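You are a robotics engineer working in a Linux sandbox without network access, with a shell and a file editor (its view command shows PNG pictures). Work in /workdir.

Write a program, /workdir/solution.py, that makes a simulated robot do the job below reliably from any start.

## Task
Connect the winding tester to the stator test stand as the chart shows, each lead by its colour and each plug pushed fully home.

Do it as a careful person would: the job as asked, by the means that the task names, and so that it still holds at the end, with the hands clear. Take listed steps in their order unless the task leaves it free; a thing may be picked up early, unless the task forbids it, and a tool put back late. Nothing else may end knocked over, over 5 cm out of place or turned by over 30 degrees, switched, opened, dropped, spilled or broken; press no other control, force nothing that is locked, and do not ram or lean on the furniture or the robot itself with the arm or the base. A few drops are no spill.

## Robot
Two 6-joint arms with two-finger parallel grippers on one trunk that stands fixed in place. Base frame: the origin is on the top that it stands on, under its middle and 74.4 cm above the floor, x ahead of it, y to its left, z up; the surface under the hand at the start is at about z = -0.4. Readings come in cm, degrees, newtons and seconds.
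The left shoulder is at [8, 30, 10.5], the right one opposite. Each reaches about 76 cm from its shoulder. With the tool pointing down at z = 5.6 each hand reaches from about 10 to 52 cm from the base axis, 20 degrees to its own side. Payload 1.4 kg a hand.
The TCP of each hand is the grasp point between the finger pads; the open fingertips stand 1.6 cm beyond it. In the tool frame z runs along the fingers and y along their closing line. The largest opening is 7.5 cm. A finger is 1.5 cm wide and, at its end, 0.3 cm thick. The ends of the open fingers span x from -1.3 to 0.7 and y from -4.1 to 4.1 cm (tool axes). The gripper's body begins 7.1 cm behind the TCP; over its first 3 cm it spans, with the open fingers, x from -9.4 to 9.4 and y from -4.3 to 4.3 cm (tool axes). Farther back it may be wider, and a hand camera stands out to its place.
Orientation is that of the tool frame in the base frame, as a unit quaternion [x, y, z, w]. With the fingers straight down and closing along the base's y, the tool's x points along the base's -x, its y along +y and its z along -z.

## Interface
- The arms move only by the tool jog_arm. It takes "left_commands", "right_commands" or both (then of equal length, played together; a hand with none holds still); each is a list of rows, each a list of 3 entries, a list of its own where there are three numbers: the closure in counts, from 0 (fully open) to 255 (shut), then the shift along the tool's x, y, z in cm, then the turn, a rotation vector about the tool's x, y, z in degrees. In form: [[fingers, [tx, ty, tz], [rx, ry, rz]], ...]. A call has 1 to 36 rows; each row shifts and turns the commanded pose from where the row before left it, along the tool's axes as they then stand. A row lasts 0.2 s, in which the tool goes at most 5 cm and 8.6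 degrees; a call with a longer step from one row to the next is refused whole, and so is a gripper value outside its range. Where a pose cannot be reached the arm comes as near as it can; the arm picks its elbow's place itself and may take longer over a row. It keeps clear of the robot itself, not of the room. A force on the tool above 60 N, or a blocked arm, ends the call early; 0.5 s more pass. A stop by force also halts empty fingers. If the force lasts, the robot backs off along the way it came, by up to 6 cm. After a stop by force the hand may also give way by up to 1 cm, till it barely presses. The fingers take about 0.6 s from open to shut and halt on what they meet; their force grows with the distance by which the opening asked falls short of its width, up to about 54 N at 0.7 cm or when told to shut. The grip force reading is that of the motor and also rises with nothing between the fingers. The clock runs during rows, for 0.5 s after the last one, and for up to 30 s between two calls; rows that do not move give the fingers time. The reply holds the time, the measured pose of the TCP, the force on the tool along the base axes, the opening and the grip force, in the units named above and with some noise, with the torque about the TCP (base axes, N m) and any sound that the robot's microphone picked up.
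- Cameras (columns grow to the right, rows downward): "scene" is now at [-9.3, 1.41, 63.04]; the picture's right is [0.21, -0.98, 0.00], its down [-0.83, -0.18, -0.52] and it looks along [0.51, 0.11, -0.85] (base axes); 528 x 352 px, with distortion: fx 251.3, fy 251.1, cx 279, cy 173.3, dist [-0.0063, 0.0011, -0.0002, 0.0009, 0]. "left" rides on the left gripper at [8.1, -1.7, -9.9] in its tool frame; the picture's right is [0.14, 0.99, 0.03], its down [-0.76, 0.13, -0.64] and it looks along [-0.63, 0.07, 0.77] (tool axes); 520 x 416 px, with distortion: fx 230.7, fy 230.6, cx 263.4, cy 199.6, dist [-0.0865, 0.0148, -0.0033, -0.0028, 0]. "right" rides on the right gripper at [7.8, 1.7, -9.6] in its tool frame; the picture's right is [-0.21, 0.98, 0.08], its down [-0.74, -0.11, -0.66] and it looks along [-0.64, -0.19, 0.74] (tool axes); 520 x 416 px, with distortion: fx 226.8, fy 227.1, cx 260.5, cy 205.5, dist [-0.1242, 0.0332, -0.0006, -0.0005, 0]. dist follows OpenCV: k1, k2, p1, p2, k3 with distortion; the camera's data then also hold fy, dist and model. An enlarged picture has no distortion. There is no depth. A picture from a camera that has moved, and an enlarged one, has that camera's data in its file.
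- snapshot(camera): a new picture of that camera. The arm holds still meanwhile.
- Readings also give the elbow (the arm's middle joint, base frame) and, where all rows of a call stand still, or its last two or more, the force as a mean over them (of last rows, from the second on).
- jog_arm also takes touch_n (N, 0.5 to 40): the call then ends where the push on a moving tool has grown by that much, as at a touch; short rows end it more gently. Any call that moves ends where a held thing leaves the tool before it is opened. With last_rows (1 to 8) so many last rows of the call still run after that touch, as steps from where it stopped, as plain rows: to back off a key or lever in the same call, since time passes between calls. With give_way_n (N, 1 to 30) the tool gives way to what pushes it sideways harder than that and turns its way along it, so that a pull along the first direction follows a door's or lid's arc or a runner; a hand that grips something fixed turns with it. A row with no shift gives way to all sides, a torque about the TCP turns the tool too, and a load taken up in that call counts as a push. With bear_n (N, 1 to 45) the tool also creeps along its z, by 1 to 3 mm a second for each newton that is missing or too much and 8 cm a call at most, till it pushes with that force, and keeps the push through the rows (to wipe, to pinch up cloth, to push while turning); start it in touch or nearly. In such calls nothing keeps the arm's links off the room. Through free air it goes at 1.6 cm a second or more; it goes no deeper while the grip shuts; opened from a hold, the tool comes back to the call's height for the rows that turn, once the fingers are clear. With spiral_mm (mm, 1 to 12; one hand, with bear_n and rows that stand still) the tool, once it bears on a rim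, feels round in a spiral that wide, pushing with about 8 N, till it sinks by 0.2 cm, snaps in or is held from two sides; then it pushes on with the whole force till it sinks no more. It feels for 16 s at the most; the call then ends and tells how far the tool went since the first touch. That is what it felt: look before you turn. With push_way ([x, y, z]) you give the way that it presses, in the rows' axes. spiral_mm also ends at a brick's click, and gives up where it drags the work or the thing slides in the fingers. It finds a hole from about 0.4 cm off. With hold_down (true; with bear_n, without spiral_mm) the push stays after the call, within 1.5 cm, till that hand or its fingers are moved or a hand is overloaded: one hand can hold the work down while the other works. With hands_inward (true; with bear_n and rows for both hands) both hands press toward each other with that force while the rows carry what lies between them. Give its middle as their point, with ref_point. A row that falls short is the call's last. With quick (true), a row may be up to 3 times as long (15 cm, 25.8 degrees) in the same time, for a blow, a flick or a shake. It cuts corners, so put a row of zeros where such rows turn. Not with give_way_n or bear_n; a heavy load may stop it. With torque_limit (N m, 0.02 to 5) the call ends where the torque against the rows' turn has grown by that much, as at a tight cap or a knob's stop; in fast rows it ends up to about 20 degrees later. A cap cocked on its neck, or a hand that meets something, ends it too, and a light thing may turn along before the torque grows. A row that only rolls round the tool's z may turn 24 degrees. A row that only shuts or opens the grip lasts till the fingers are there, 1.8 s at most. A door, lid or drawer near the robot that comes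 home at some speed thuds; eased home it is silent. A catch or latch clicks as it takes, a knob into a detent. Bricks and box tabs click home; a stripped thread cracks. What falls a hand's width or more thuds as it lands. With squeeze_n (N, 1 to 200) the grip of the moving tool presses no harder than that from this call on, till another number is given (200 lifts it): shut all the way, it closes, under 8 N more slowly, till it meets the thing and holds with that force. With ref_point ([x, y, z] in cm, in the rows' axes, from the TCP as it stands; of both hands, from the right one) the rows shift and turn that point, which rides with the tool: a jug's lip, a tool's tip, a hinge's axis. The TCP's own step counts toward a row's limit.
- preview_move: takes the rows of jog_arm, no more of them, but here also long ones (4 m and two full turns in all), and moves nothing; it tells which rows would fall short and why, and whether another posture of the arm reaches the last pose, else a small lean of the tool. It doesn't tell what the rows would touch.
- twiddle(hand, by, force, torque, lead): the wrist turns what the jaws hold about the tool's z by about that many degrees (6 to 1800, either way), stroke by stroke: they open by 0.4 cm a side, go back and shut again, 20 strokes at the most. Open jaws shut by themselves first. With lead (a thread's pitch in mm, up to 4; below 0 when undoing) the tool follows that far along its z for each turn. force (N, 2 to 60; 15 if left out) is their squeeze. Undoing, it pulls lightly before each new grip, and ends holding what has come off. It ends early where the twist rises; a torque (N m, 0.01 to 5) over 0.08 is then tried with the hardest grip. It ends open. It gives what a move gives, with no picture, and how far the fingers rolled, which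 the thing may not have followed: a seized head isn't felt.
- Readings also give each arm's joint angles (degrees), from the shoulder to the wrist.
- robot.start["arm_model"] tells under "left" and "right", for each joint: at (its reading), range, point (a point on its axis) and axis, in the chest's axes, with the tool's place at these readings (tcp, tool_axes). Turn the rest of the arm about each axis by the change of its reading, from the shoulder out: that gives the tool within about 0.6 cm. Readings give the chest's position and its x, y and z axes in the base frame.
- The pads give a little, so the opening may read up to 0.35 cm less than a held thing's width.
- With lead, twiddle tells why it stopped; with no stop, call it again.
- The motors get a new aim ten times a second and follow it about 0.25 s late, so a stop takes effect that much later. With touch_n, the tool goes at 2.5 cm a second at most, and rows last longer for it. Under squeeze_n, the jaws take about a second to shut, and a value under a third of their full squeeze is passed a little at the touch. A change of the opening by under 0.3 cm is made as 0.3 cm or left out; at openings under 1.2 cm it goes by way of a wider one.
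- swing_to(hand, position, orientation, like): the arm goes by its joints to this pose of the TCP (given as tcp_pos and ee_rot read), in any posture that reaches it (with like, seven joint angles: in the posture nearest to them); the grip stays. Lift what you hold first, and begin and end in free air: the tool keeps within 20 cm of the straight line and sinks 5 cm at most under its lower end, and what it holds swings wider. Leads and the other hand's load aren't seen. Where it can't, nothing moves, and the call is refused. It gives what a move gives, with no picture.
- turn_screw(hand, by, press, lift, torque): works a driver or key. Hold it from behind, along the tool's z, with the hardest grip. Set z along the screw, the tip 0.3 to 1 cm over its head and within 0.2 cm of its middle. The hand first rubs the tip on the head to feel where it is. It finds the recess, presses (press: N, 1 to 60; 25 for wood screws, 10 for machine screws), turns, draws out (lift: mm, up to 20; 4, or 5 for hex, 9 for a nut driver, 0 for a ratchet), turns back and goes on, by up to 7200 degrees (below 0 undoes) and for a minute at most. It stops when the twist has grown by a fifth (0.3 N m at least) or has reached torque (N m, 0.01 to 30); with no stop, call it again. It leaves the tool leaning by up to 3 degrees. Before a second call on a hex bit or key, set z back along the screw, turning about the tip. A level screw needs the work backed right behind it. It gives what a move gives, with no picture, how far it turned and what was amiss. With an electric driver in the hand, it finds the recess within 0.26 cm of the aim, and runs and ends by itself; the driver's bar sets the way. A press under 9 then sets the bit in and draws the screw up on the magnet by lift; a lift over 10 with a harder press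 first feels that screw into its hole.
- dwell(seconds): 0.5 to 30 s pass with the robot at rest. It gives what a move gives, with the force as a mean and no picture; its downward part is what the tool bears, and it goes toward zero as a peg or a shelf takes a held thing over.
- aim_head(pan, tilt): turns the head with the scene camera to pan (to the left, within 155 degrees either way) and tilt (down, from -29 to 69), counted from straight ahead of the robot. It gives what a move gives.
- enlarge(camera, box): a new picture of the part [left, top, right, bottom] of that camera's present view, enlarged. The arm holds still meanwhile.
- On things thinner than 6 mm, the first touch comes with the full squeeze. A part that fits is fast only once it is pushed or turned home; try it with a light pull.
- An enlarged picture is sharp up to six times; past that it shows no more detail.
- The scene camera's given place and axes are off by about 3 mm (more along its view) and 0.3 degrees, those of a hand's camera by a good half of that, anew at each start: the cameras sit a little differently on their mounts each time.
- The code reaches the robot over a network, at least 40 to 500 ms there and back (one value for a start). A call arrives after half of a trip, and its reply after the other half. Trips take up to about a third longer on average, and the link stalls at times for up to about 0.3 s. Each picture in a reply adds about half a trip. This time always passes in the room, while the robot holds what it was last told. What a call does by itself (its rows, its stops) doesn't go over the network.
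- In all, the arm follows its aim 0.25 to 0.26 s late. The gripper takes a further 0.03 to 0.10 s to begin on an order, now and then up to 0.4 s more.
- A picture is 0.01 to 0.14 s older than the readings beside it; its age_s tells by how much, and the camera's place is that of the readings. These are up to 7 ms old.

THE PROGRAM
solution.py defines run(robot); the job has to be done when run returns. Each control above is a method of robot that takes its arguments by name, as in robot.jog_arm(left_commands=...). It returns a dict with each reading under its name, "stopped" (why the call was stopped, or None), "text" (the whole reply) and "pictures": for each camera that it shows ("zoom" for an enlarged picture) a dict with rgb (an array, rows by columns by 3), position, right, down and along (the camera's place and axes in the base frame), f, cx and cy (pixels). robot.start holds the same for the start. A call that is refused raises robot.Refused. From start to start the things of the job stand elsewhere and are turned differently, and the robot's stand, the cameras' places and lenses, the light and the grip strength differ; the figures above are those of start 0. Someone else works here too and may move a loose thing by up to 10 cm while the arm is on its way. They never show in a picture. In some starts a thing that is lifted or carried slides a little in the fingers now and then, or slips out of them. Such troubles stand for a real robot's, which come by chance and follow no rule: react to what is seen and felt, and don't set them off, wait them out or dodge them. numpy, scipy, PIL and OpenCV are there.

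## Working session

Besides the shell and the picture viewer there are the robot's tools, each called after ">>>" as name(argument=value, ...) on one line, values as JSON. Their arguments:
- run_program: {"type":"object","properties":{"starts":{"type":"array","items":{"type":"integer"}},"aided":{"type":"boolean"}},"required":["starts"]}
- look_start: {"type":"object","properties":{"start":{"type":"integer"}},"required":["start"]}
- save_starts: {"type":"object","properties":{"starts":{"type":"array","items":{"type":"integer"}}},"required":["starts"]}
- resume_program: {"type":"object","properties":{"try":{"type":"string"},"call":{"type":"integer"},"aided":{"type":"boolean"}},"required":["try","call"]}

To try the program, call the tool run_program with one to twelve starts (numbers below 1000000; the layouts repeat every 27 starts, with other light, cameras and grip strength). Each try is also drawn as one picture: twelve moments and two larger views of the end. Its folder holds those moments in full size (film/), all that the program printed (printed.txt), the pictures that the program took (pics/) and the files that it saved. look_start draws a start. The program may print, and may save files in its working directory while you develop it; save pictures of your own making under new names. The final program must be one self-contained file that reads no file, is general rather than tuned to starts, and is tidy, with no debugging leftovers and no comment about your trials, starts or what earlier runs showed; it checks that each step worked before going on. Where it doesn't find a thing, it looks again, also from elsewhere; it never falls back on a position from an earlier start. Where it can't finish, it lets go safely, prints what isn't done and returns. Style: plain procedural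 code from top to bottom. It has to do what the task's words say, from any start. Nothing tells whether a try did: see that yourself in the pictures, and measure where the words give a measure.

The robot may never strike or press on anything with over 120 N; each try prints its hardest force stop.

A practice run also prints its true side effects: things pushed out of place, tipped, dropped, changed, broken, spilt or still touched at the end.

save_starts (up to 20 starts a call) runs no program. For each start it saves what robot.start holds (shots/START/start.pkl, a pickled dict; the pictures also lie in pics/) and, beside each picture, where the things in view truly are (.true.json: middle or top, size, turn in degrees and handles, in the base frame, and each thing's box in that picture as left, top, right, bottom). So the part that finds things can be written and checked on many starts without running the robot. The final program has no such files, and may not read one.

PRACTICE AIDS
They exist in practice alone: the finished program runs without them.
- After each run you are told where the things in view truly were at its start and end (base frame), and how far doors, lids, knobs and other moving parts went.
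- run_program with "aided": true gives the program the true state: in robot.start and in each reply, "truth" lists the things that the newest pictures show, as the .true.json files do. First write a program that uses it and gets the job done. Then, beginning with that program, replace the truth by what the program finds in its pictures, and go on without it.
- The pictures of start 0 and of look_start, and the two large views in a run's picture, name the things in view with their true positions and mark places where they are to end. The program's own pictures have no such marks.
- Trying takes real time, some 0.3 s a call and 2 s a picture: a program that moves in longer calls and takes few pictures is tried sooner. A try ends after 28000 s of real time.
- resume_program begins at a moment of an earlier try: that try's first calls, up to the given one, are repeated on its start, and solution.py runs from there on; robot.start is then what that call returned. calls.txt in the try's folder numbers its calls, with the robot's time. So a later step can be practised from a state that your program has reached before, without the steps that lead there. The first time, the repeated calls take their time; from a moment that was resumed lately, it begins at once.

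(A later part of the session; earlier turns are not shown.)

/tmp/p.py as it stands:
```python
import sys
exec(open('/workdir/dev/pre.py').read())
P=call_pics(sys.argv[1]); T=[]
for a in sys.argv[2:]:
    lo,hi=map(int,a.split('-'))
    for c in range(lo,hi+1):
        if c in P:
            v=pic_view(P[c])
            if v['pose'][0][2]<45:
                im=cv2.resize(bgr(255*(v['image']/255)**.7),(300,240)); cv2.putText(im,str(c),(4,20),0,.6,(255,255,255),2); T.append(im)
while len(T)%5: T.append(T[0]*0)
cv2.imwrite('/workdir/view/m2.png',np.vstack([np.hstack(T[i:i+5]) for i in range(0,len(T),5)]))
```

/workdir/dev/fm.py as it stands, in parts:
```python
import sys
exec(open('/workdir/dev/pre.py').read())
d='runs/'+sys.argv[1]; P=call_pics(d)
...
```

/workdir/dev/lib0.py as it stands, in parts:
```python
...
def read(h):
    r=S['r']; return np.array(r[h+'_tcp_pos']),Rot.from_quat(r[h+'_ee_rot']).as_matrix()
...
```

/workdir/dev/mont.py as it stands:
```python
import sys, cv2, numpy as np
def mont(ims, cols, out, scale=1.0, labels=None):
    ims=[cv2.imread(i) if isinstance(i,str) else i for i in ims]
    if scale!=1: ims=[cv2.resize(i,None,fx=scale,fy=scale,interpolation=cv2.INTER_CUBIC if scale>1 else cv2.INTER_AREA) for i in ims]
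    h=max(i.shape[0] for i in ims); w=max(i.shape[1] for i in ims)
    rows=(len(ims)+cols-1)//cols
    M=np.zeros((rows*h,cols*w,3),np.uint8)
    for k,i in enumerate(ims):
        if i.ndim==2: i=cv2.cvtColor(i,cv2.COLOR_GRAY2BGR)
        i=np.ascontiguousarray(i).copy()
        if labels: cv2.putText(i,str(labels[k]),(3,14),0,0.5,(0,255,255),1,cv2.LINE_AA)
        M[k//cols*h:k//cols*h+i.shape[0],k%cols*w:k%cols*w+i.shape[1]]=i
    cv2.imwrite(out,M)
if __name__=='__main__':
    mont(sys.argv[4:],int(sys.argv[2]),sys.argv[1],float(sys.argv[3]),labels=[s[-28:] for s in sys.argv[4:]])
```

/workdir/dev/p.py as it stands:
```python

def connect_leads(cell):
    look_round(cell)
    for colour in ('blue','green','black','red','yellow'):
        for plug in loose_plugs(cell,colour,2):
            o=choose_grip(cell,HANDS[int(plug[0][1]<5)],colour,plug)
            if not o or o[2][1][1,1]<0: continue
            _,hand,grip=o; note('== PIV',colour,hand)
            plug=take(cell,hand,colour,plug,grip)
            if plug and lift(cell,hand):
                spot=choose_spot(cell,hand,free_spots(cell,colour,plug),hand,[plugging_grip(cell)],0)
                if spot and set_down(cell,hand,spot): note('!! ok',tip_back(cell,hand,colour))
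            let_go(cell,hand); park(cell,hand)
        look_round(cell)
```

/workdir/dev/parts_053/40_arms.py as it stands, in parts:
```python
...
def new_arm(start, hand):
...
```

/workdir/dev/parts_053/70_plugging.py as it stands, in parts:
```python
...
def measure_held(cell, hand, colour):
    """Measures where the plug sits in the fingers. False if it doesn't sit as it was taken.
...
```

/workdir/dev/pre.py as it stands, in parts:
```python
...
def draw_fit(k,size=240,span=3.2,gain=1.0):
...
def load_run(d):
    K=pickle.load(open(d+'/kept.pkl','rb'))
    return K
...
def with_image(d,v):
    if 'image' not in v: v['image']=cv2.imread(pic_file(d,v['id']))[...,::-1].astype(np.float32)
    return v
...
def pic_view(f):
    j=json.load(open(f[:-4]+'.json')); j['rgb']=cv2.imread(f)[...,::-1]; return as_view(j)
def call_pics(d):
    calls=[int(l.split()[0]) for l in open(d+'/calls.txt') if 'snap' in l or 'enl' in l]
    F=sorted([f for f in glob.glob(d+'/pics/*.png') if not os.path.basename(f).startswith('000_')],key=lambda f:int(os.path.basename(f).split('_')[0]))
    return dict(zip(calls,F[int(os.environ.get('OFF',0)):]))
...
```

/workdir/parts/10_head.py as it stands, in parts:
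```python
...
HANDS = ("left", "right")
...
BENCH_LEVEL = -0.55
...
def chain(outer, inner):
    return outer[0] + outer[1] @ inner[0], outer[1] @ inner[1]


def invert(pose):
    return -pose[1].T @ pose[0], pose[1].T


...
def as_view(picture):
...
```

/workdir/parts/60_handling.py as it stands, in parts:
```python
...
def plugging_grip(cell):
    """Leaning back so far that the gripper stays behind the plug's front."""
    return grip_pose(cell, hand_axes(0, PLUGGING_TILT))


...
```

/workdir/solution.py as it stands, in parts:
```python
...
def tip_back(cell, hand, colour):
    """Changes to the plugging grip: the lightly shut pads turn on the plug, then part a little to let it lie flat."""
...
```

View /workdir/view/m2.png

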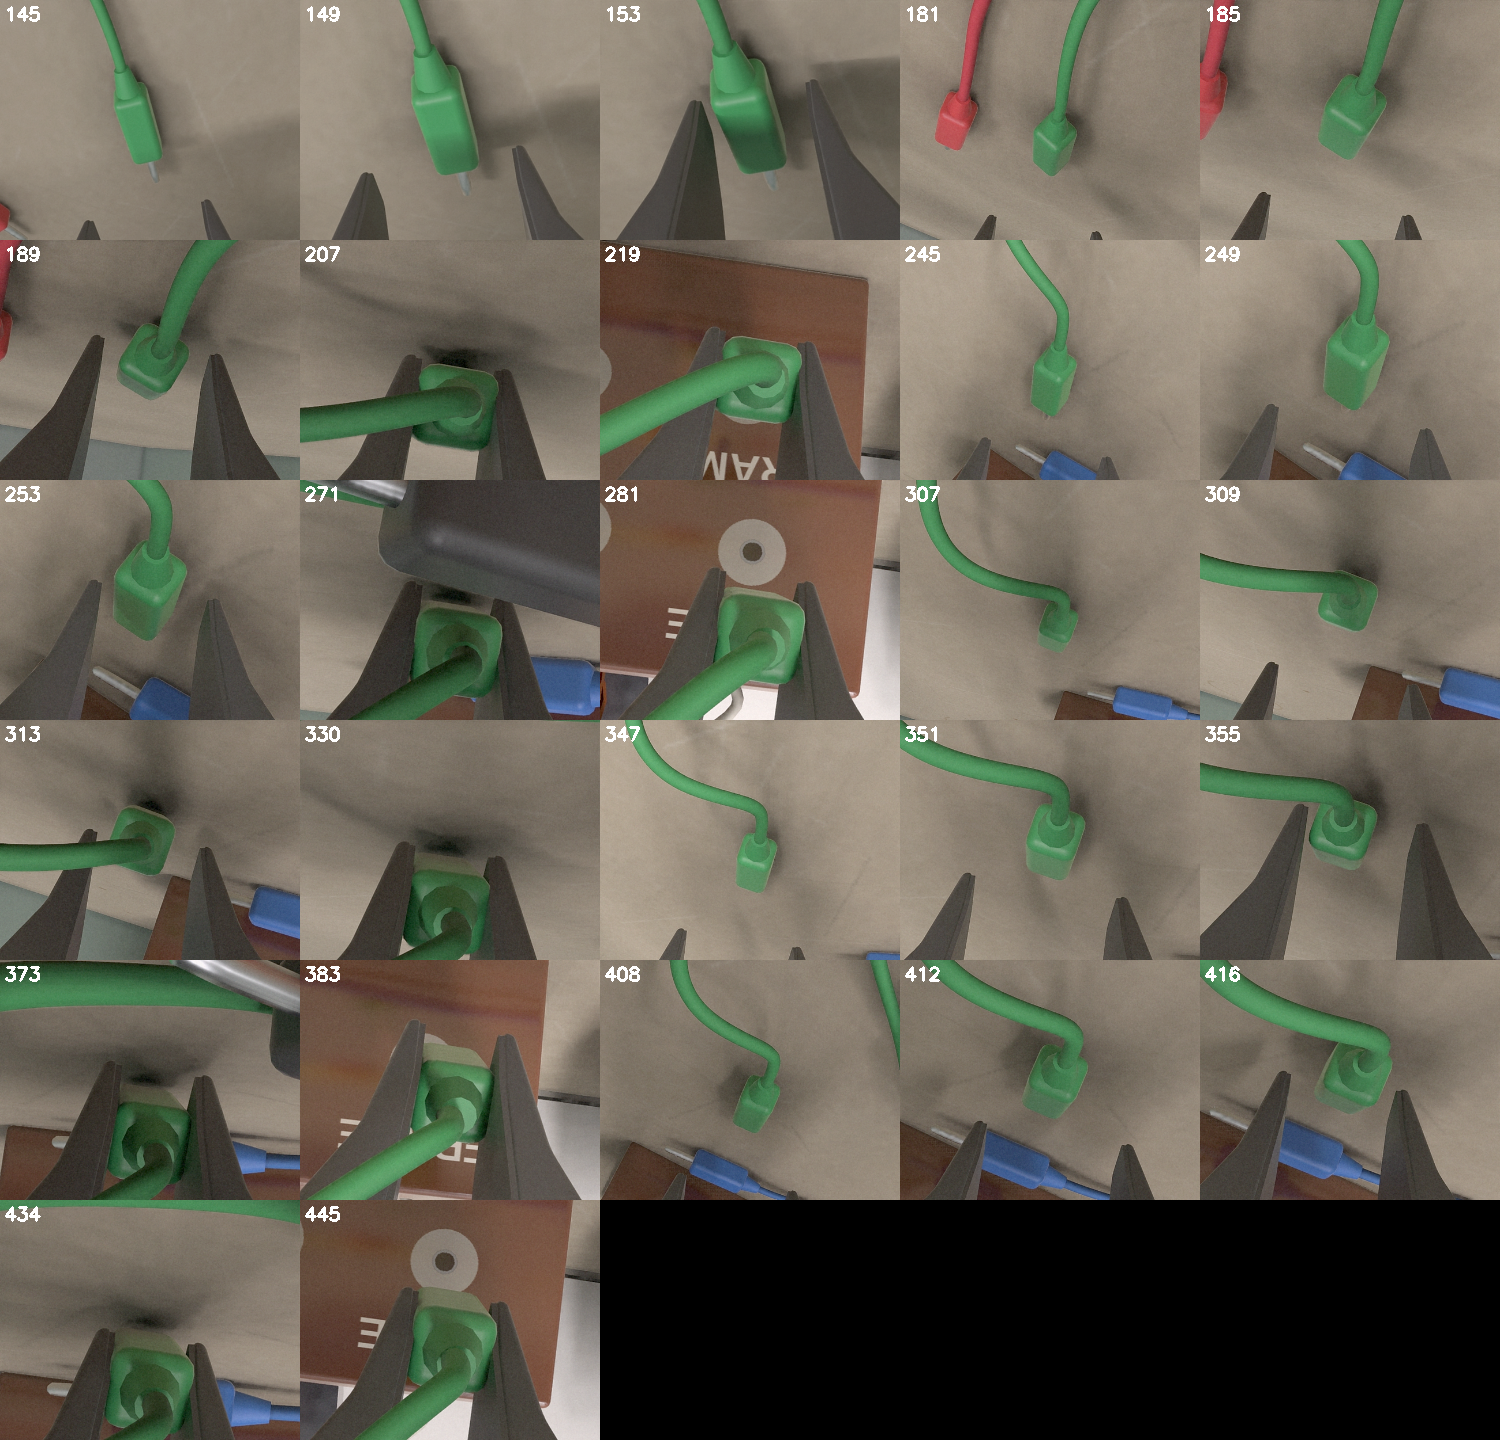

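```bash
cd /workdir; cat /tmp/rel.py; for r in $(ls runs | cut -c1-3 | sort -u); do n=$(cat runs/${r}_*/printed.txt 2>/dev/null | grep -c "pivot"); p=$(cat runs/${r}_*/printed.txt 2>/dev/null | grep -c "parted"); echo -n "$r:$n/$p "; done; echo; python3 - <<'E'
import glob,re,hashlib
seen={}
for f in sorted(glob.glob('/workdir/runs/*/solution.py')):
    s=open(f).read(); m=re.search(r'def tip_back.*?\n\n\n',s,re.S)
    if m:
        t='\n'.join(l for l in m.group(0).split('\n') if '#DBG' not in l)
        h=hashlib.md5(t.encode()).hexdigest()[:5]
        seen.setdefault(h,[]).append(f.split('/')[-2][:3])
for h,v in seen.items(): print(h,sorted(set(v)))
E
```

```text
import re,glob,numpy as np
R=[]
for f in sorted(glob.glob('/workdir/runs/04[3-9]_*/log.txt')+glob.glob('/workdir/runs/05*_*/log.txt')):
    t=open(f).read()
    for part in t.split('== PLUG')[1:]:
        part=part.split('== ')[0]
        kind=part.split('\n')[0].split()[-1]
        m=re.search(r'rel \[\s*(\S+)\s+(\S+)\s+([^\s\]]+)\s*\] (\S+)',part)
        if not m: continue
        after=part[m.end():]
        pre=after.split('pivot')[0].split('line ')[0]
        empty=bool(re.search(r'TAKE FAILED 0\.[0-3]',pre)) or 'left the tool' in pre
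        tipfail='pivot' in part and 'SETBACK' in part and 'line ' not in part
        R.append((*map(float,m.groups()),kind=='direct',empty,tipfail,'pivot' in part))
        if empty: print(f.split('/')[-2],kind,m.groups())
R=np.array(R)
for d in (0,1):
  print('direct',d)
  for lo,hi in ((-1,0),(0,.15),(.15,.25),(.25,.35),(.35,.45),(.45,.55),(.55,2)):
    s=R[(R[:,4]==d)&(R[:,2]>=lo)&(R[:,2]<hi)]
    print(lo,hi,len(s),'empty',s[:,5].sum(),'tipfail',s[:,6].sum(),'of',s[:,7].sum())
print('by lateral')
for lo,hi in ((0,.05),(.05,.1),(.1,.15),(.15,.25),(.25,2)):
    s=R[(R[:,4]==0)&(abs(R[:,1])>=lo)&(abs(R[:,1])<hi)]
    print(lo,hi,len(s),'empty',s[:,5].sum(),'tipfail',s[:,6].sum(),'of',s[:,7].sum())
print('by tilt')
for lo,hi in ((-50,-21),(-21,-7),(-7,7),(7,21),(21,35),(35,60)):
    s=R[(R[:,4]==0)&(R[:,3]>=lo)&(R[:,3]<hi)]
    print(lo,hi,len(s),'empty',s[:,5].sum(),'tipfail',s[:,6].sum(),'of',s[:,7].sum())
003:0/0 004:0/0 005:0/0 006:0/0 007:0/0 008:0/0 009:0/0 010:0/0 011:0/0 012:0/0 013:0/0 014:0/0 015:0/0 016:0/0 017:0/0 018:0/0 019:0/0 020:0/0 021:0/0 022:0/0 023:0/0 024:0/0 025:0/0 026:0/0 027:0/0 028:0/0 029:0/0 030:0/0 031:0/0 032:0/0 033:0/0 034:0/0 035:0/0 036:0/0 037:0/0 038:0/0 039:0/0 040:0/0 041:0/0 042:0/0 043:0/0 044:0/0 045:0/0 046:0/0 047:0/0 048:0/0 049:0/0 050:0/0 051:0/0 052:0/0 053:0/0 
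0305e ['024']
da75b ['026']
78ede ['027']
ecbac ['028', '029', '030', '031', '032', '033']
c592b ['034', '035']
5327e ['036', '037', '038', '039', '040', '041', '042', '043', '044', '045', '046', '047', '048', '049', '050', '051', '052', '053']
```

```bash
cd /workdir; for r in 028 034; do f=$(ls runs/${r}_*/solution.py | head -1); python3 - $f <<'E'
import sys,re
print(re.search(r'def tip_back.*?\n\n\n',open(sys.argv[1]).read(),re.S).group(0))
E
done
python3 - <<'E'
import re,glob,numpy as np
for grp in (['028','029','030','031','032','033'],['034','035'],['043','044','045','046','047','048','049','050','051']):
    print(grp)
    out=[]
    for r in grp:
      for f in sorted(glob.glob(f'/workdir/runs/{r}_*/log.txt')):
        t=open(f).read()
        for part in t.split('== PLUG')[1:]:
            part=part.split('== ')[0]
            if 'pivot' not in part: continue
            a=part.split('pivot')[1]
            s=re.findall(r'sits \w+ (\S+) (\S+) (\S+)',a)
            ok='line ' in a
            if not ok or grp[0]<'036': out.append((f.split('/')[-2][0:3]+f.split('/')[-2][9:],part.split()[0][:3],'ok' if ok else 'FAIL',[tuple(round(float(x),1) for x in e) for e in s[:2]]))
    print(len(out))
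    for o in out[-70:]: print(*o)
E
```

```text
def tip_back(cell, hand, colour):
    """Changes to the plugging grip: the lightly shut pads turn on the plug, which the bench keeps level."""
    arm, tool = cell[hand], tool_pose(cell, hand)
    plug = level(chain(tool, arm["held"]))
    tilt = np.degrees(np.arcsin(tool[1][:, 2] @ plug[1][:, 0]))
    pad = np.r_[place(tool, PAD)[:2], cell["table"] + PLUGGING_PAD[2]]
    turned = [plug[1] @ hand_axes(0, each) for each in (*np.linspace(tilt, PLUGGING_TILT + 9, 5), PLUGGING_TILT)]
    path, room = solve(arm["fitted"], [(pad - axes @ PAD, axes) for axes in turned])
    if room[-1] < 0:
        return False
    path = path[room >= 0]
    ways = np.clip(np.diff(path, axis=0, prepend=path[:1]) / 0.3, -1, 1)
    aims = path + leads(arm, ways) + [strain(arm, joints, PAD, plug[1] @ [1.5, 0, -6]) for joints in path]
    tipped = jog(cell, hand, 3 * [arm["aim"]], squeeze_n=1) and drive(cell, hand, aims, 1.2, rest=1)
    note("pivot", tilt, room.min(), "pad", (place(tool_pose(cell, hand), PAD) - pad) @ plug[1], "grip", cell["reply"][hand + "_grip_force"], cell["reply"][hand + "_width"])  #DBG
    jog(cell, hand, 4 * [arm["aim"]], squeeze_n=200)
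    along = place(invert(arm["held"]), PAD)[0]
    middle = np.r_[place(tool_pose(cell, hand), PAD)[:2], lying_height(cell)] - along * plug[1][:, 0]
    record_grip(cell, hand, (middle, plug[1]))
    return relax(cell, hand) and tipped and measure_held(cell, hand, colour)



def tip_back(cell, hand, colour):
    """Changes to the plugging grip: the lightly shut pads turn on the plug, then part a little to let it lie flat."""
    arm, tool = cell[hand], tool_pose(cell, hand)
    plug = level(chain(tool, arm["held"]))
    tilt = np.degrees(np.arcsin(tool[1][:, 2] @ plug[1][:, 0]))
    pad = np.r_[place(tool, PAD)[:2], cell["table"] + PLUGGING_PAD[2]]
    turned = [plug[1] @ hand_axes(0, each) for each in np.linspace(tilt, PLUGGING_TILT, 5)]
    path, room = solve(arm["fitted"], [(pad - axes @ PAD, axes) for axes in turned])
    if room[-1] < 0:
        return False
    path = path[room >= 0]
    ways = np.clip(np.diff(path, axis=0, prepend=path[:1]) / 0.3, -1, 1)
    aims = [strained(arm, joints, PAD, plug[1] @ [1.0, 0, -4], way) for joints, way in zip(path, ways)]
    tipped = jog(cell, hand, 3 * [arm["aim"]], squeeze_n=1) and drive(cell, hand, aims, 1.2, rest=1)
    note("pivot", tilt, room.min(), "pad", (place(tool_pose(cell, hand), PAD) - pad) @ plug[1], "grip", cell["reply"][hand + "_grip_force"], cell["reply"][hand + "_width"])  #DBG
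    arm["opening"] = cell["reply"][f"{hand}_width"] + 0.25
    jog(cell, hand, 2 * [arm["aim"]], squeeze_n=200)
    note("parted", arm["opening"], cell["reply"][hand + "_width"], cell["reply"][hand + "_grip_force"])  #DBG
    set_fingers(cell, hand, 0.0)
    along = place(invert(arm["held"]), PAD)[0]
    middle = np.r_[place(tool_pose(cell, hand), PAD)[:2], lying_height(cell)] - along * plug[1][:, 0]
    record_grip(cell, hand, (middle, plug[1]))
    return relax(cell, hand) and tipped and measure_held(cell, hand, colour)



['028', '029', '030', '031', '032', '033']
38
02910 bla ok []
02910 blu FAIL []
02910 gre ok []
02910 gre ok []
02910 blu ok []
02912 blu ok []
02912 blu FAIL []
02912 blu FAIL []
02912 blu ok []
02912 red FAIL []
02912 red FAIL []
02912 yel ok []
02912 bla ok []
0292 blu ok []
0292 blu ok []
0292 gre ok []
0292 bla ok []
0292 yel FAIL []
0292 yel ok []
0296 blu FAIL []
0296 blu FAIL []
0296 red FAIL []
0296 gre ok []
0296 gre FAIL []
0296 bla ok []
0296 yel FAIL []
0296 yel ok []
0298 blu ok []
0298 blu FAIL []
0298 blu ok []
0298 red ok []
0298 gre FAIL []
0298 bla ok []
0299 blu FAIL []
0299 blu FAIL []
0299 gre ok []
0299 red ok []
0299 red FAIL []
['034', '035']
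78
03527 yel ok [(-0.3, -0.0, 1.3), (-0.5, 0.0, 1.1)]
03528 blu FAIL []
03528 red ok [(-0.3, -0.1, -3.9), (-0.4, -0.1, -4.0)]
03528 bla ok [(0.0, 0.1, 2.9), (-0.1, 0.1, 2.7)]
03528 bla ok [(0.0, 0.1, 0.4), (-0.6, 0.2, 1.0)]
03528 yel FAIL [(0.2, -0.1, -0.2), (-1.2, 0.2, 1.2)]
03528 yel FAIL [(-0.2, 0.4, 0.9)]
03529 blu ok [(-0.3, 0.2, 2.3), (-0.2, 0.2, 2.5)]
03529 blu FAIL [(-1.1, -0.1, -0.3)]
03529 gre ok [(-0.2, -0.7, -3.1), (-0.4, -0.7, -2.1)]
03529 bla FAIL [(0.4, 0.3, 0.5)]
03529 red FAIL []
03529 red FAIL []
03530 blu FAIL []
03530 blu FAIL [(0.6, 0.0, -7.1)]
03530 blu FAIL []
03530 yel ok [(-0.2, 0.0, 1.0), (-0.3, 0.1, 1.3)]
03530 gre FAIL [(-1.1, 0.2, -0.3)]
03532 blu ok [(-0.3, 0.1, 1.6), (-0.1, -0.0, 0.7)]
03532 blu FAIL [(0.8, -0.4, 6.3)]
03532 blu FAIL [(-0.6, 0.2, 0.5)]
03532 blu FAIL [(-1.0, 0.1, 0.8)]
03532 blu ok [(-0.5, 0.0, 3.0), (-0.7, 0.0, 2.6)]
03532 gre ok [(0.0, -0.0, -0.1), (0.1, -0.0, 0.1)]
03532 red FAIL [(-0.7, -0.7, 1.7), (-0.8, -0.6, 1.7)]
03534 blu FAIL []
03534 gre ok [(-0.7, 0.1, 0.8), (-0.7, 0.1, 0.7)]
03534 gre FAIL [(0.2, 0.5, -0.2)]
03534 blu FAIL [(-0.2, 0.0, 1.3), (-0.3, 0.0, 1.3)]
03534 bla FAIL [(0.8, -0.1, -0.7)]
03534 bla FAIL [(1.5, -0.2, -1.1)]
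03534 bla FAIL [(1.0, -0.1, -0.1)]
03534 bla ok [(0.2, -0.0, 0.2), (-0.2, 0.0, 0.3)]
03534 yel FAIL [(0.0, -0.0, 1.6), (0.1, -0.0, 1.6)]
03536 blu ok [(-0.4, -0.0, -0.7), (-0.3, -0.1, -1.1)]
03536 blu FAIL [(-0.4, -0.1, -2.7), (-1.1, 0.1, -1.8)]
03536 yel ok [(0.3, 0.0, 7.5), (0.1, 0.1, 0.8)]
03536 gre ok [(-0.1, 0.2, 1.9), (0.1, 0.1, 1.1)]
03536 gre ok [(0.0, -0.1, -2.0), (-0.1, -0.1, -2.0)]
03536 red ok [(-0.1, 0.1, 1.3), (-0.1, 0.1, 0.9)]
03536 red FAIL [(-1.3, 0.2, 2.4)]
03536 red ok [(-0.6, 0.2, 1.6), (-0.4, 0.1, 0.8)]
03538 red FAIL []
03538 red FAIL []
03538 blu ok [(-0.7, -0.0, 1.5), (-0.7, 0.0, 1.6)]
03540 blu ok [(-0.6, 0.0, 1.7), (-0.7, 0.0, 1.6)]
03540 bla FAIL [(1.1, -0.1, 1.4)]
03542 red ok [(0.2, -0.2, 2.3), (0.2, -0.1, 2.4)]
03542 red ok [(-0.1, 0.1, 1.5), (-0.0, 0.0, -0.1)]
03542 gre FAIL [(0.1, -0.1, 0.3)]
03542 blu ok [(-0.3, 0.1, 1.9), (-0.4, 0.1, 1.6)]
03542 blu ok [(-0.6, 0.2, 2.7), (-0.7, 0.1, 2.1)]
03542 bla FAIL [(0.8, 0.0, -0.1)]
03542 bla ok [(0.5, -0.1, 6.0), (0.4, -0.1, 6.0)]
03542 bla FAIL [(0.6, 0.1, 0.7), (0.7, 0.0, 0.7)]
03543 red ok [(-0.2, -0.0, 1.3), (-0.2, -0.0, 1.1)]
03543 red FAIL [(-0.7, 0.0, 1.6), (-1.0, 0.1, 1.3)]
03543 blu ok [(-0.3, 0.1, 2.1), (-0.3, 0.0, 1.6)]
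03543 bla ok [(0.3, -0.0, 1.1), (0.2, -0.0, 1.5)]
03543 bla ok [(-0.2, 0.1, 1.5), (0.1, -0.0, 1.5)]
03543 yel ok [(-0.4, -0.1, 1.3), (-0.8, 0.1, 2.2)]
0358 blu ok [(-0.1, -0.1, 1.2), (-0.1, -0.1, 1.3)]
0358 blu FAIL [(-1.3, -0.2, -1.1)]
0358 red ok [(0.1, -0.3, -0.0), (-0.7, -0.2, 0.4)]
0358 gre ok [(0.2, -0.3, -1.1), (-0.1, -0.1, 3.9)]
0358 gre FAIL []
0358 gre FAIL [(-0.3, -0.6, -4.4), (-0.8, -0.5, -4.4)]
0358 bla FAIL [(-0.2, -0.1, 0.2)]
0358 bla ok [(0.5, -0.1, 1.8), (0.6, -0.1, 1.8)]
0358 yel ok [(0.4, -0.1, 0.7), (0.4, -0.1, 0.6)]
['043', '044', '045', '046', '047', '048', '049', '050', '051']
78
04458 yel FAIL [(0.5, -0.1, 0.5), (1.0, 0.0, 7.3)]
04460 blu FAIL [(-0.2, -0.0, -5.4), (-1.6, 0.1, -5.4)]
04460 yel FAIL [(-1.1, 0.2, 1.5), (-1.8, 0.5, 3.8)]
04464 gre FAIL [(-0.7, 0.2, 1.7), (-1.4, 0.3, 2.5)]
04464 yel FAIL []
04464 blu FAIL []
04466 blu FAIL []
04466 red FAIL [(-0.1, -0.5, 1.0)]
04466 yel FAIL [(-0.2, 0.2, 2.0), (0.2, 0.1, 19.8)]
04466 yel FAIL []
04471 blu FAIL [(-0.0, -0.1, 1.3), (-0.1, -0.5, -3.8)]
04471 red FAIL []
04475 gre FAIL []
04475 blu FAIL [(-0.6, 0.2, 1.8), (-1.4, 0.5, 3.5)]
04478 red FAIL [(-0.8, 0.3, 0.8), (-0.6, 0.3, 0.8)]
04478 red FAIL []
04478 red FAIL []
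04496 gre FAIL []
04496 gre FAIL [(-0.5, -0.3, 0.6), (-1.9, 0.1, 2.8)]
04496 yel FAIL [(-0.3, -0.1, -0.1)]
04572 gre FAIL [(-1.8, 0.4, 0.9)]
04572 blu FAIL []
04572 blu FAIL []
04572 blu FAIL [(-0.5, -0.1, 0.5), (-1.2, 0.5, 15.2)]
04572 blu FAIL [(-1.6, 0.1, 1.2)]
04573 gre FAIL [(-0.2, -0.1, 1.0), (-1.6, 0.2, 2.8)]
04573 gre FAIL []
04576 blu FAIL []
04576 gre FAIL []
04578 blu FAIL [(-0.6, -0.1, -0.3), (-1.5, -0.0, -0.8)]
04578 yel FAIL [(-0.2, -0.0, 2.4), (0.0, 0.3, 16.3)]
04580 gre FAIL [(-1.2, 0.6, 17.8)]
04680 gre FAIL [(0.6, 0.1, 10.0)]
04873 gre FAIL [(-1.6, 0.1, 1.2)]
04873 gre FAIL []
04873 gre FAIL [(-1.6, 0.1, 1.4)]
04873 gre FAIL []
04876 blu FAIL []
04877 gre FAIL []
04883 red FAIL [(-0.1, -0.6, -2.2)]
04884 bla FAIL [(0.0, 0.5, 8.3), (0.1, 0.2, 19.6)]
049103 red FAIL []
049103 gre FAIL [(-0.9, -0.3, -2.3), (-1.5, -0.2, -1.7)]
049103 gre FAIL []
04986 gre FAIL [(-1.0, -0.1, 0.2), (-1.5, 0.1, 1.8)]
04987 blu FAIL []
04988 gre FAIL []
04989 red FAIL []
04993 bla FAIL []
04993 bla FAIL []
04993 bla FAIL []
04995 gre FAIL [(-0.3, -0.2, 1.5), (-1.6, 0.1, 3.8)]
04995 red FAIL [(0.5, -0.5, -5.4)]
04995 yel FAIL []
05087 yel FAIL [(-0.4, 0.4, 1.2)]
05092 red FAIL []
05092 red FAIL [(1.2, -0.1, -0.7)]
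05092 red FAIL [(1.1, -0.1, -0.2)]
05092 bla FAIL [(0.5, 0.2, 11.3)]
05093 red FAIL []
05095 gre FAIL []
05095 gre FAIL [(-0.6, -0.2, 1.3), (-1.5, 0.1, 3.4)]
05095 red FAIL []
05097 bla FAIL [(1.1, 0.0, -0.1)]
05099 red FAIL []
05099 red FAIL []
05187 blu FAIL []
05187 blu FAIL [(-1.2, 0.3, 2.5), (-1.5, 0.4, 2.6)]
05193 red FAIL [(-0.4, -0.4, 4.6), (0.0, -0.5, 4.6)]
05195 gre FAIL []
```

```bash
cd /workdir; cat > /tmp/pairs.py <<'E'
exec(open('/workdir/dev/pre.py').read())
T=[]
for d in sorted(glob.glob('runs/04[4-9]_*')+glob.glob('runs/05[01]_*')):
    if not os.path.exists(d+'/kept.pkl') or not os.path.exists(d+'/pics'): continue
    try: K=load_run(d)
    except Exception as e: continue
    K=[k for k in K if k['kind']=='fit' and abs(k['doubt'][3]-0.3)<1e-6]
    last={}
    for k in K: last[k['view']['id']]=k
    K=list(last.values())
    for a,b in zip(K,K[1:]):
        if b['view']['id']==a['view']['id']+1:
            da,db=(np.linalg.norm(k['pose'][0]-k['view']['pose'][0]) for k in (a,b))
            if db-da>0.65:
                try:
                    for k,dd in ((a,da),(b,db)):
                        with_image(d,k['view']); im=draw_fit(k,260,2.2,0.7); cv2.putText(im,d[5:8]+d[14:]+' %.1f'%dd,(4,20),0,.6,(255,255,255),2); T.append(im)
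                except Exception as e: print(d,e)
print(len(T)); T=T[-36:]
while len(T)%6: T.append(T[0]*0)
cv2.imwrite('/workdir/view/m2.png',np.vstack([np.hstack(T[i:i+6]) for i in range(0,len(T),6)]))
E
python3 /tmp/pairs.py 2>&1 | tail -12
```

```text
2
```

View /workdir/view/m2.png

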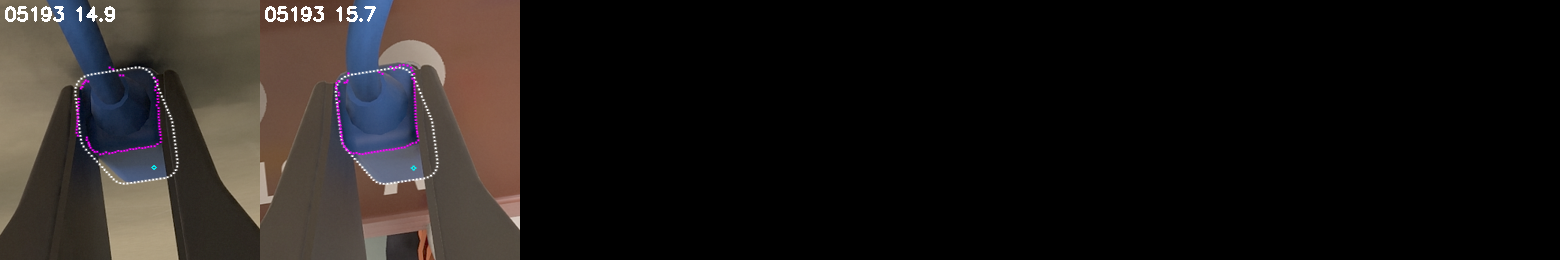

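```bash
cd /workdir; sed -i 's/(300,240)/(225,180)/; s/len(T)%5/len(T)%7/; s/T\[i:i+5\]) for i in range(0,len(T),5)/T[i:i+7]) for i in range(0,len(T),7)/' /tmp/p.py; python3 /tmp/p.py runs/053_start118 1229-1826
```

```text
(no output)
```

View /workdir/view/m2.png

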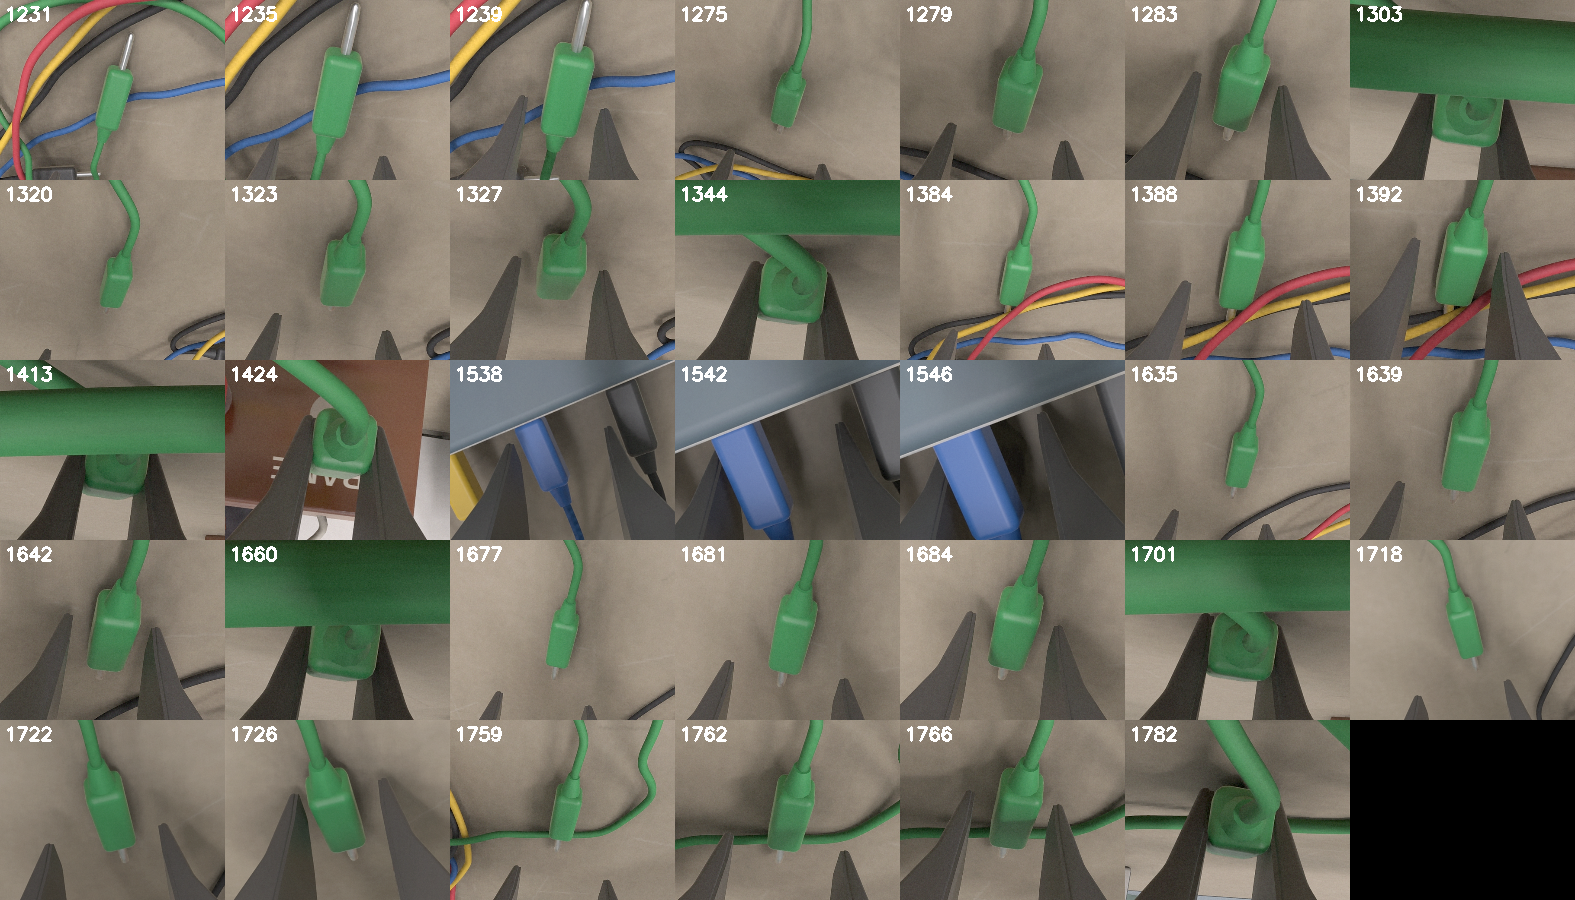

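```bash
cd /workdir; sed -n 1,150p parts/40_arms.py | grep -n "def new_arm" -A14; grep -n "def close_up" -A14 parts/*.py; grep -n "def as_view" -A12 parts/*.py; cat runs/053_start118/pics/000_right.json | head -c 900; echo; python3 - <<'E'
exec(open('/workdir/dev/pre.py').read())
P=call_pics('runs/053_start118'); print(open(P[1424][:-4]+'.json').read())
E
```

```text
9:def new_arm(start, hand):
10-    given = start["arm_model"][hand]
11-    chest = np.array(start["chest position"], float), np.array(start["chest axes"], float).T
12-    moving = np.linalg.norm(given["axis"], axis=1) > 0.5
13-    tool = np.array(given["tcp"], float), Rotation.from_matrix(np.transpose(given["tool_axes"])).as_matrix()
14-    model = {"at": np.array(given["at"])[moving], "range": np.array(given["range"])[moving],
15-             "points": place(chest, given["point"])[moving],
16-             "axes": unit(np.array(given["axis"])[moving] @ chest[1].T), "tool": chain(chest, tool)}
17-    model["range"][2, 0] = STRAIGHT_ELBOW
18-    return {"model": model, "fitted": model, "moving": moving, "sightings": [],
19-            "mount": chain(invert(read_pose(start, hand)), as_view(start["pictures"][hand])["pose"]),
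20-            "aim": model["at"], "lead": np.outer([-1, 1], FRICTION), "gauged": False,
21-            "opening": FULL_OPENING, "held": None, "roll": 0.0, "most_lag": SNAG_LAG,
22-            "tried": [], "lower": 0.0, "middles": []}
23-
parts/50_looking.py:17:def close_up(cell, camera, point, span):
parts/50_looking.py-18-    """An enlarged picture that shows span cm from side to side round a point."""
parts/50_looking.py-19-    lens = cell["lenses"][camera]
parts/50_looking.py-20-    if camera in HANDS:
parts/50_looking.py-21-        lens = {**lens, "pose": chain(tool_pose(cell, camera), cell[camera]["mount"])}
parts/50_looking.py-22-    size = np.array(lens["image"].shape[1::-1])
parts/50_looking.py-23-    depth = max((point - lens["pose"][0]) @ lens["pose"][1][:, 2], 1.0)
parts/50_looking.py-24-    box = np.ceil(size * np.clip(span * lens["f"][0] / depth / size[0], 1 / 6, 0.9))
parts/50_looking.py-25-    corner = np.clip(project(lens, point) - box / 2, 0, size - box).round()
parts/50_looking.py-26-    reply = cell["robot"].enlarge(camera=camera, box=np.r_[corner, corner + box].astype(int).tolist())
parts/50_looking.py-27-    view = as_view(reply["pictures"]["zoom"])
parts/50_looking.py-28-    view["id"] = STAT["pics"]  #DBG
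parts/50_looking.py-29-    return {**view, "pose": lens["pose"]}
parts/50_looking.py-30-
parts/50_looking.py-31-
parts/10_head.py:154:def as_view(picture):
parts/10_head.py-155-    axes = np.array([picture["right"], picture["down"], picture["along"]], float).T
parts/10_head.py-156-    return {"image": np.asarray(picture["rgb"], np.float32),
parts/10_head.py-157-            "pose": (np.array(picture["position"], float), Rotation.from_matrix(axes).as_matrix()),
parts/10_head.py-158-            "f": np.array([picture["f"], picture.get("fy", picture["f"])], float),
parts/10_head.py-159-            "centre": np.array([picture["cx"], picture["cy"]], float) - PIXEL_ORIGIN,
parts/10_head.py-160-            "dist": picture.get("dist")}
parts/10_head.py-161-
parts/10_head.py-162-
parts/10_head.py-163-def project(view, points):
parts/10_head.py-164-    local = (np.asarray(points, float) - view["pose"][0]) @ view["pose"][1]
parts/10_head.py-165-    depth = np.maximum(local[..., 2], 1e-3)
parts/10_head.py-166-    x, y = np.clip(local[..., 0] / depth, -50, 50), np.clip(local[..., 1] / depth, -50, 50)
{"position": [31.42, -27.98, 22.14], "right": [0.2047, 0.9788, 0.0057], "down": [0.7485, -0.1603, 0.6434], "along": [0.6307, -0.1274, -0.7655], "f": 261.9, "cx": 266.3, "cy": 206.1, "fy": 262.3, "dist": [-0.0629, 0.0056, 0.0003, -0.0004, 0], "model": "radial", "age_s": 0.126}
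{"position": [23.08, -3.66, 8.4], "right": [0.0531, 0.997, -0.0563], "down": [0.1594, 0.0472, 0.986], "along": [0.9858, -0.0612, -0.1565], "f": 1379.5, "cx": 363.0, "cy": 210.5, "age_s": 0.108}
```

>>> save_starts(starts=[111,114,118])

```text
shots/111: start.pkl, pics/000_scene.true.json, pics/000_right.true.json, pics/000_left.true.json
shots/114: start.pkl, pics/000_scene.true.json, pics/000_right.true.json, pics/000_left.true.json
shots/118: start.pkl, pics/000_scene.true.json, pics/000_right.true.json, pics/000_left.true.json
```

```bash
cd /workdir; cat > /tmp/rp.py <<'E'
exec(open('/workdir/dev/pre.py').read())
def mk(n):
    st=pickle.load(open(f'shots/{n}/start.pkl','rb'))
    cell={"reply":dict(st),"table":BENCH_LEVEL,"devices":{},"snaps":0,"scale":1.0,"lenses":{c:as_view(p) for c,p in st["pictures"].items()}}
    for h in HANDS: cell[h]=new_arm(st,h)
    return cell
def replay(cell,d,hand,colour,c,fresh=True):
    global close_up,tool_pose,holds_plug
    v=pic_view(call_pics(d)[c]); tool=chain(v['pose'],invert(cell[hand]['mount']))
    close_up=lambda *a:v; tool_pose=lambda *a:tool; holds_plug=lambda *a:True
    if fresh: cell[hand]['held']=invert(plugging_grip(cell))
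    print(c,end=' '); ok=measure_held(cell,hand,colour); print('  ->',ok)
    im=draw_fit(KEPT[-1],220,2.2,0.7); cv2.putText(im,f'{c} {ok}',(4,20),0,.6,(255,255,255),2); return im
if __name__=='__main__':
    print([ (t['name'],t.get('size')) for t in (lambda j:j if isinstance(j,list) else j['things'])(json.load(open('shots/118/pics/000_scene.true.json')))][:4])
    cell=mk(118); cell['right']['middles']=[]
    T=[replay(cell,'runs/053_start118','right','green',c) for c in (207,219,271,281,330,373,383,434,445,1303,1344,1413,1424,1660,1701,1782)]
    while len(T)%6: T.append(T[0]*0)
    cv2.imwrite('/workdir/view/m2.png',np.vstack([np.hstack(T[i:i+6]) for i in range(0,len(T),6)]))
E
python3 /tmp/rp.py
```

```text
[('red test lead', None), ('red plug', [1.3, 1.3, 6.0]), ('red plug', [1.3, 1.3, 6.0]), ('yellow test lead', None)]
207 held green [-0.33 -0.82  0.04] 0.077091336 [ 0.33  0.82 -0.04]
held green [0.12 0.   0.04] 0.0625 [-0.12 -0.   -0.04]
  -> False
219 held green [-0.16 -0.73  0.62] 0.11696535 [ 0.16  0.73 -0.62]
held green [0.15 0.   0.03] 0.027961075 [-0.15 -0.   -0.03]
  -> False
271 held green [ 0.  0. -0.] 0.0 [-0. -0.  0.]
  -> False
281 held green [ 0. -0.  0.] 0.0 [-0.  0. -0.]
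  -> False
330 held green [ 0.  0. -0.] 0.0 [-0. -0.  0.]
  -> False
373 held green [-0.18 -0.02 -0.29] 0.072916664 [0.18 0.02 0.29]
  -> False
383 held green [ 0.  0. -0.] 0.0 [-0. -0.  0.]
  -> False
434 held green [-0.01 -0.31  0.44] 0.05668825 [ 0.01  0.31 -0.44]
  -> False
445 held green [0.04 0.   0.14] 0.028190503 [-0.04 -0.   -0.14]
  -> False
1303 held green [-0.21  0.05 -0.37] 0.072916664 [ 0.21 -0.05  0.37]
  -> False
1344 held green [-0.08 -0.92  0.63] 0.34375 [ 0.08  0.92 -0.63]
held green [-0.39 -0.    0.06] 0.041666668 [ 0.39  0.   -0.06]
  -> False
1413 held green [-0.63  0.3  -0.06] 0.25 [ 0.63 -0.3   0.06]
pitch -3.2000000000000313 0.6498089420262801 0.78184223
sits True 0.6292035716388088 0.05535221607501606 -0.00031753971061608446
  -> True
1424 held green [ 0.05 -0.93  0.49] 0.34375 [-0.05  0.93 -0.49]
held green [-0.63 -0.    0.52] 0.06155997 [ 0.63  0.   -0.52]
  -> False
1660 held green [-0.03  0.42 -0.24] 0.125 [ 0.03 -0.42  0.24]
held green [-0.08  0.   -0.25] 0.083333336 [ 0.08 -0.    0.25]
  -> False
1701 held green [-0.11  0.53 -0.5 ] 0.114583336 [ 0.11 -0.53  0.5 ]
held green [-0.24 -0.    0.18] 0.03238169 [ 0.24  0.   -0.18]
  -> False
1782 held green [-0.16 -0.93  0.68] 0.34375 [ 0.16  0.93 -0.68]
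held green [-0.18 -0.    0.02] 0.07632146 [ 0.18  0.   -0.02]
  -> False
```

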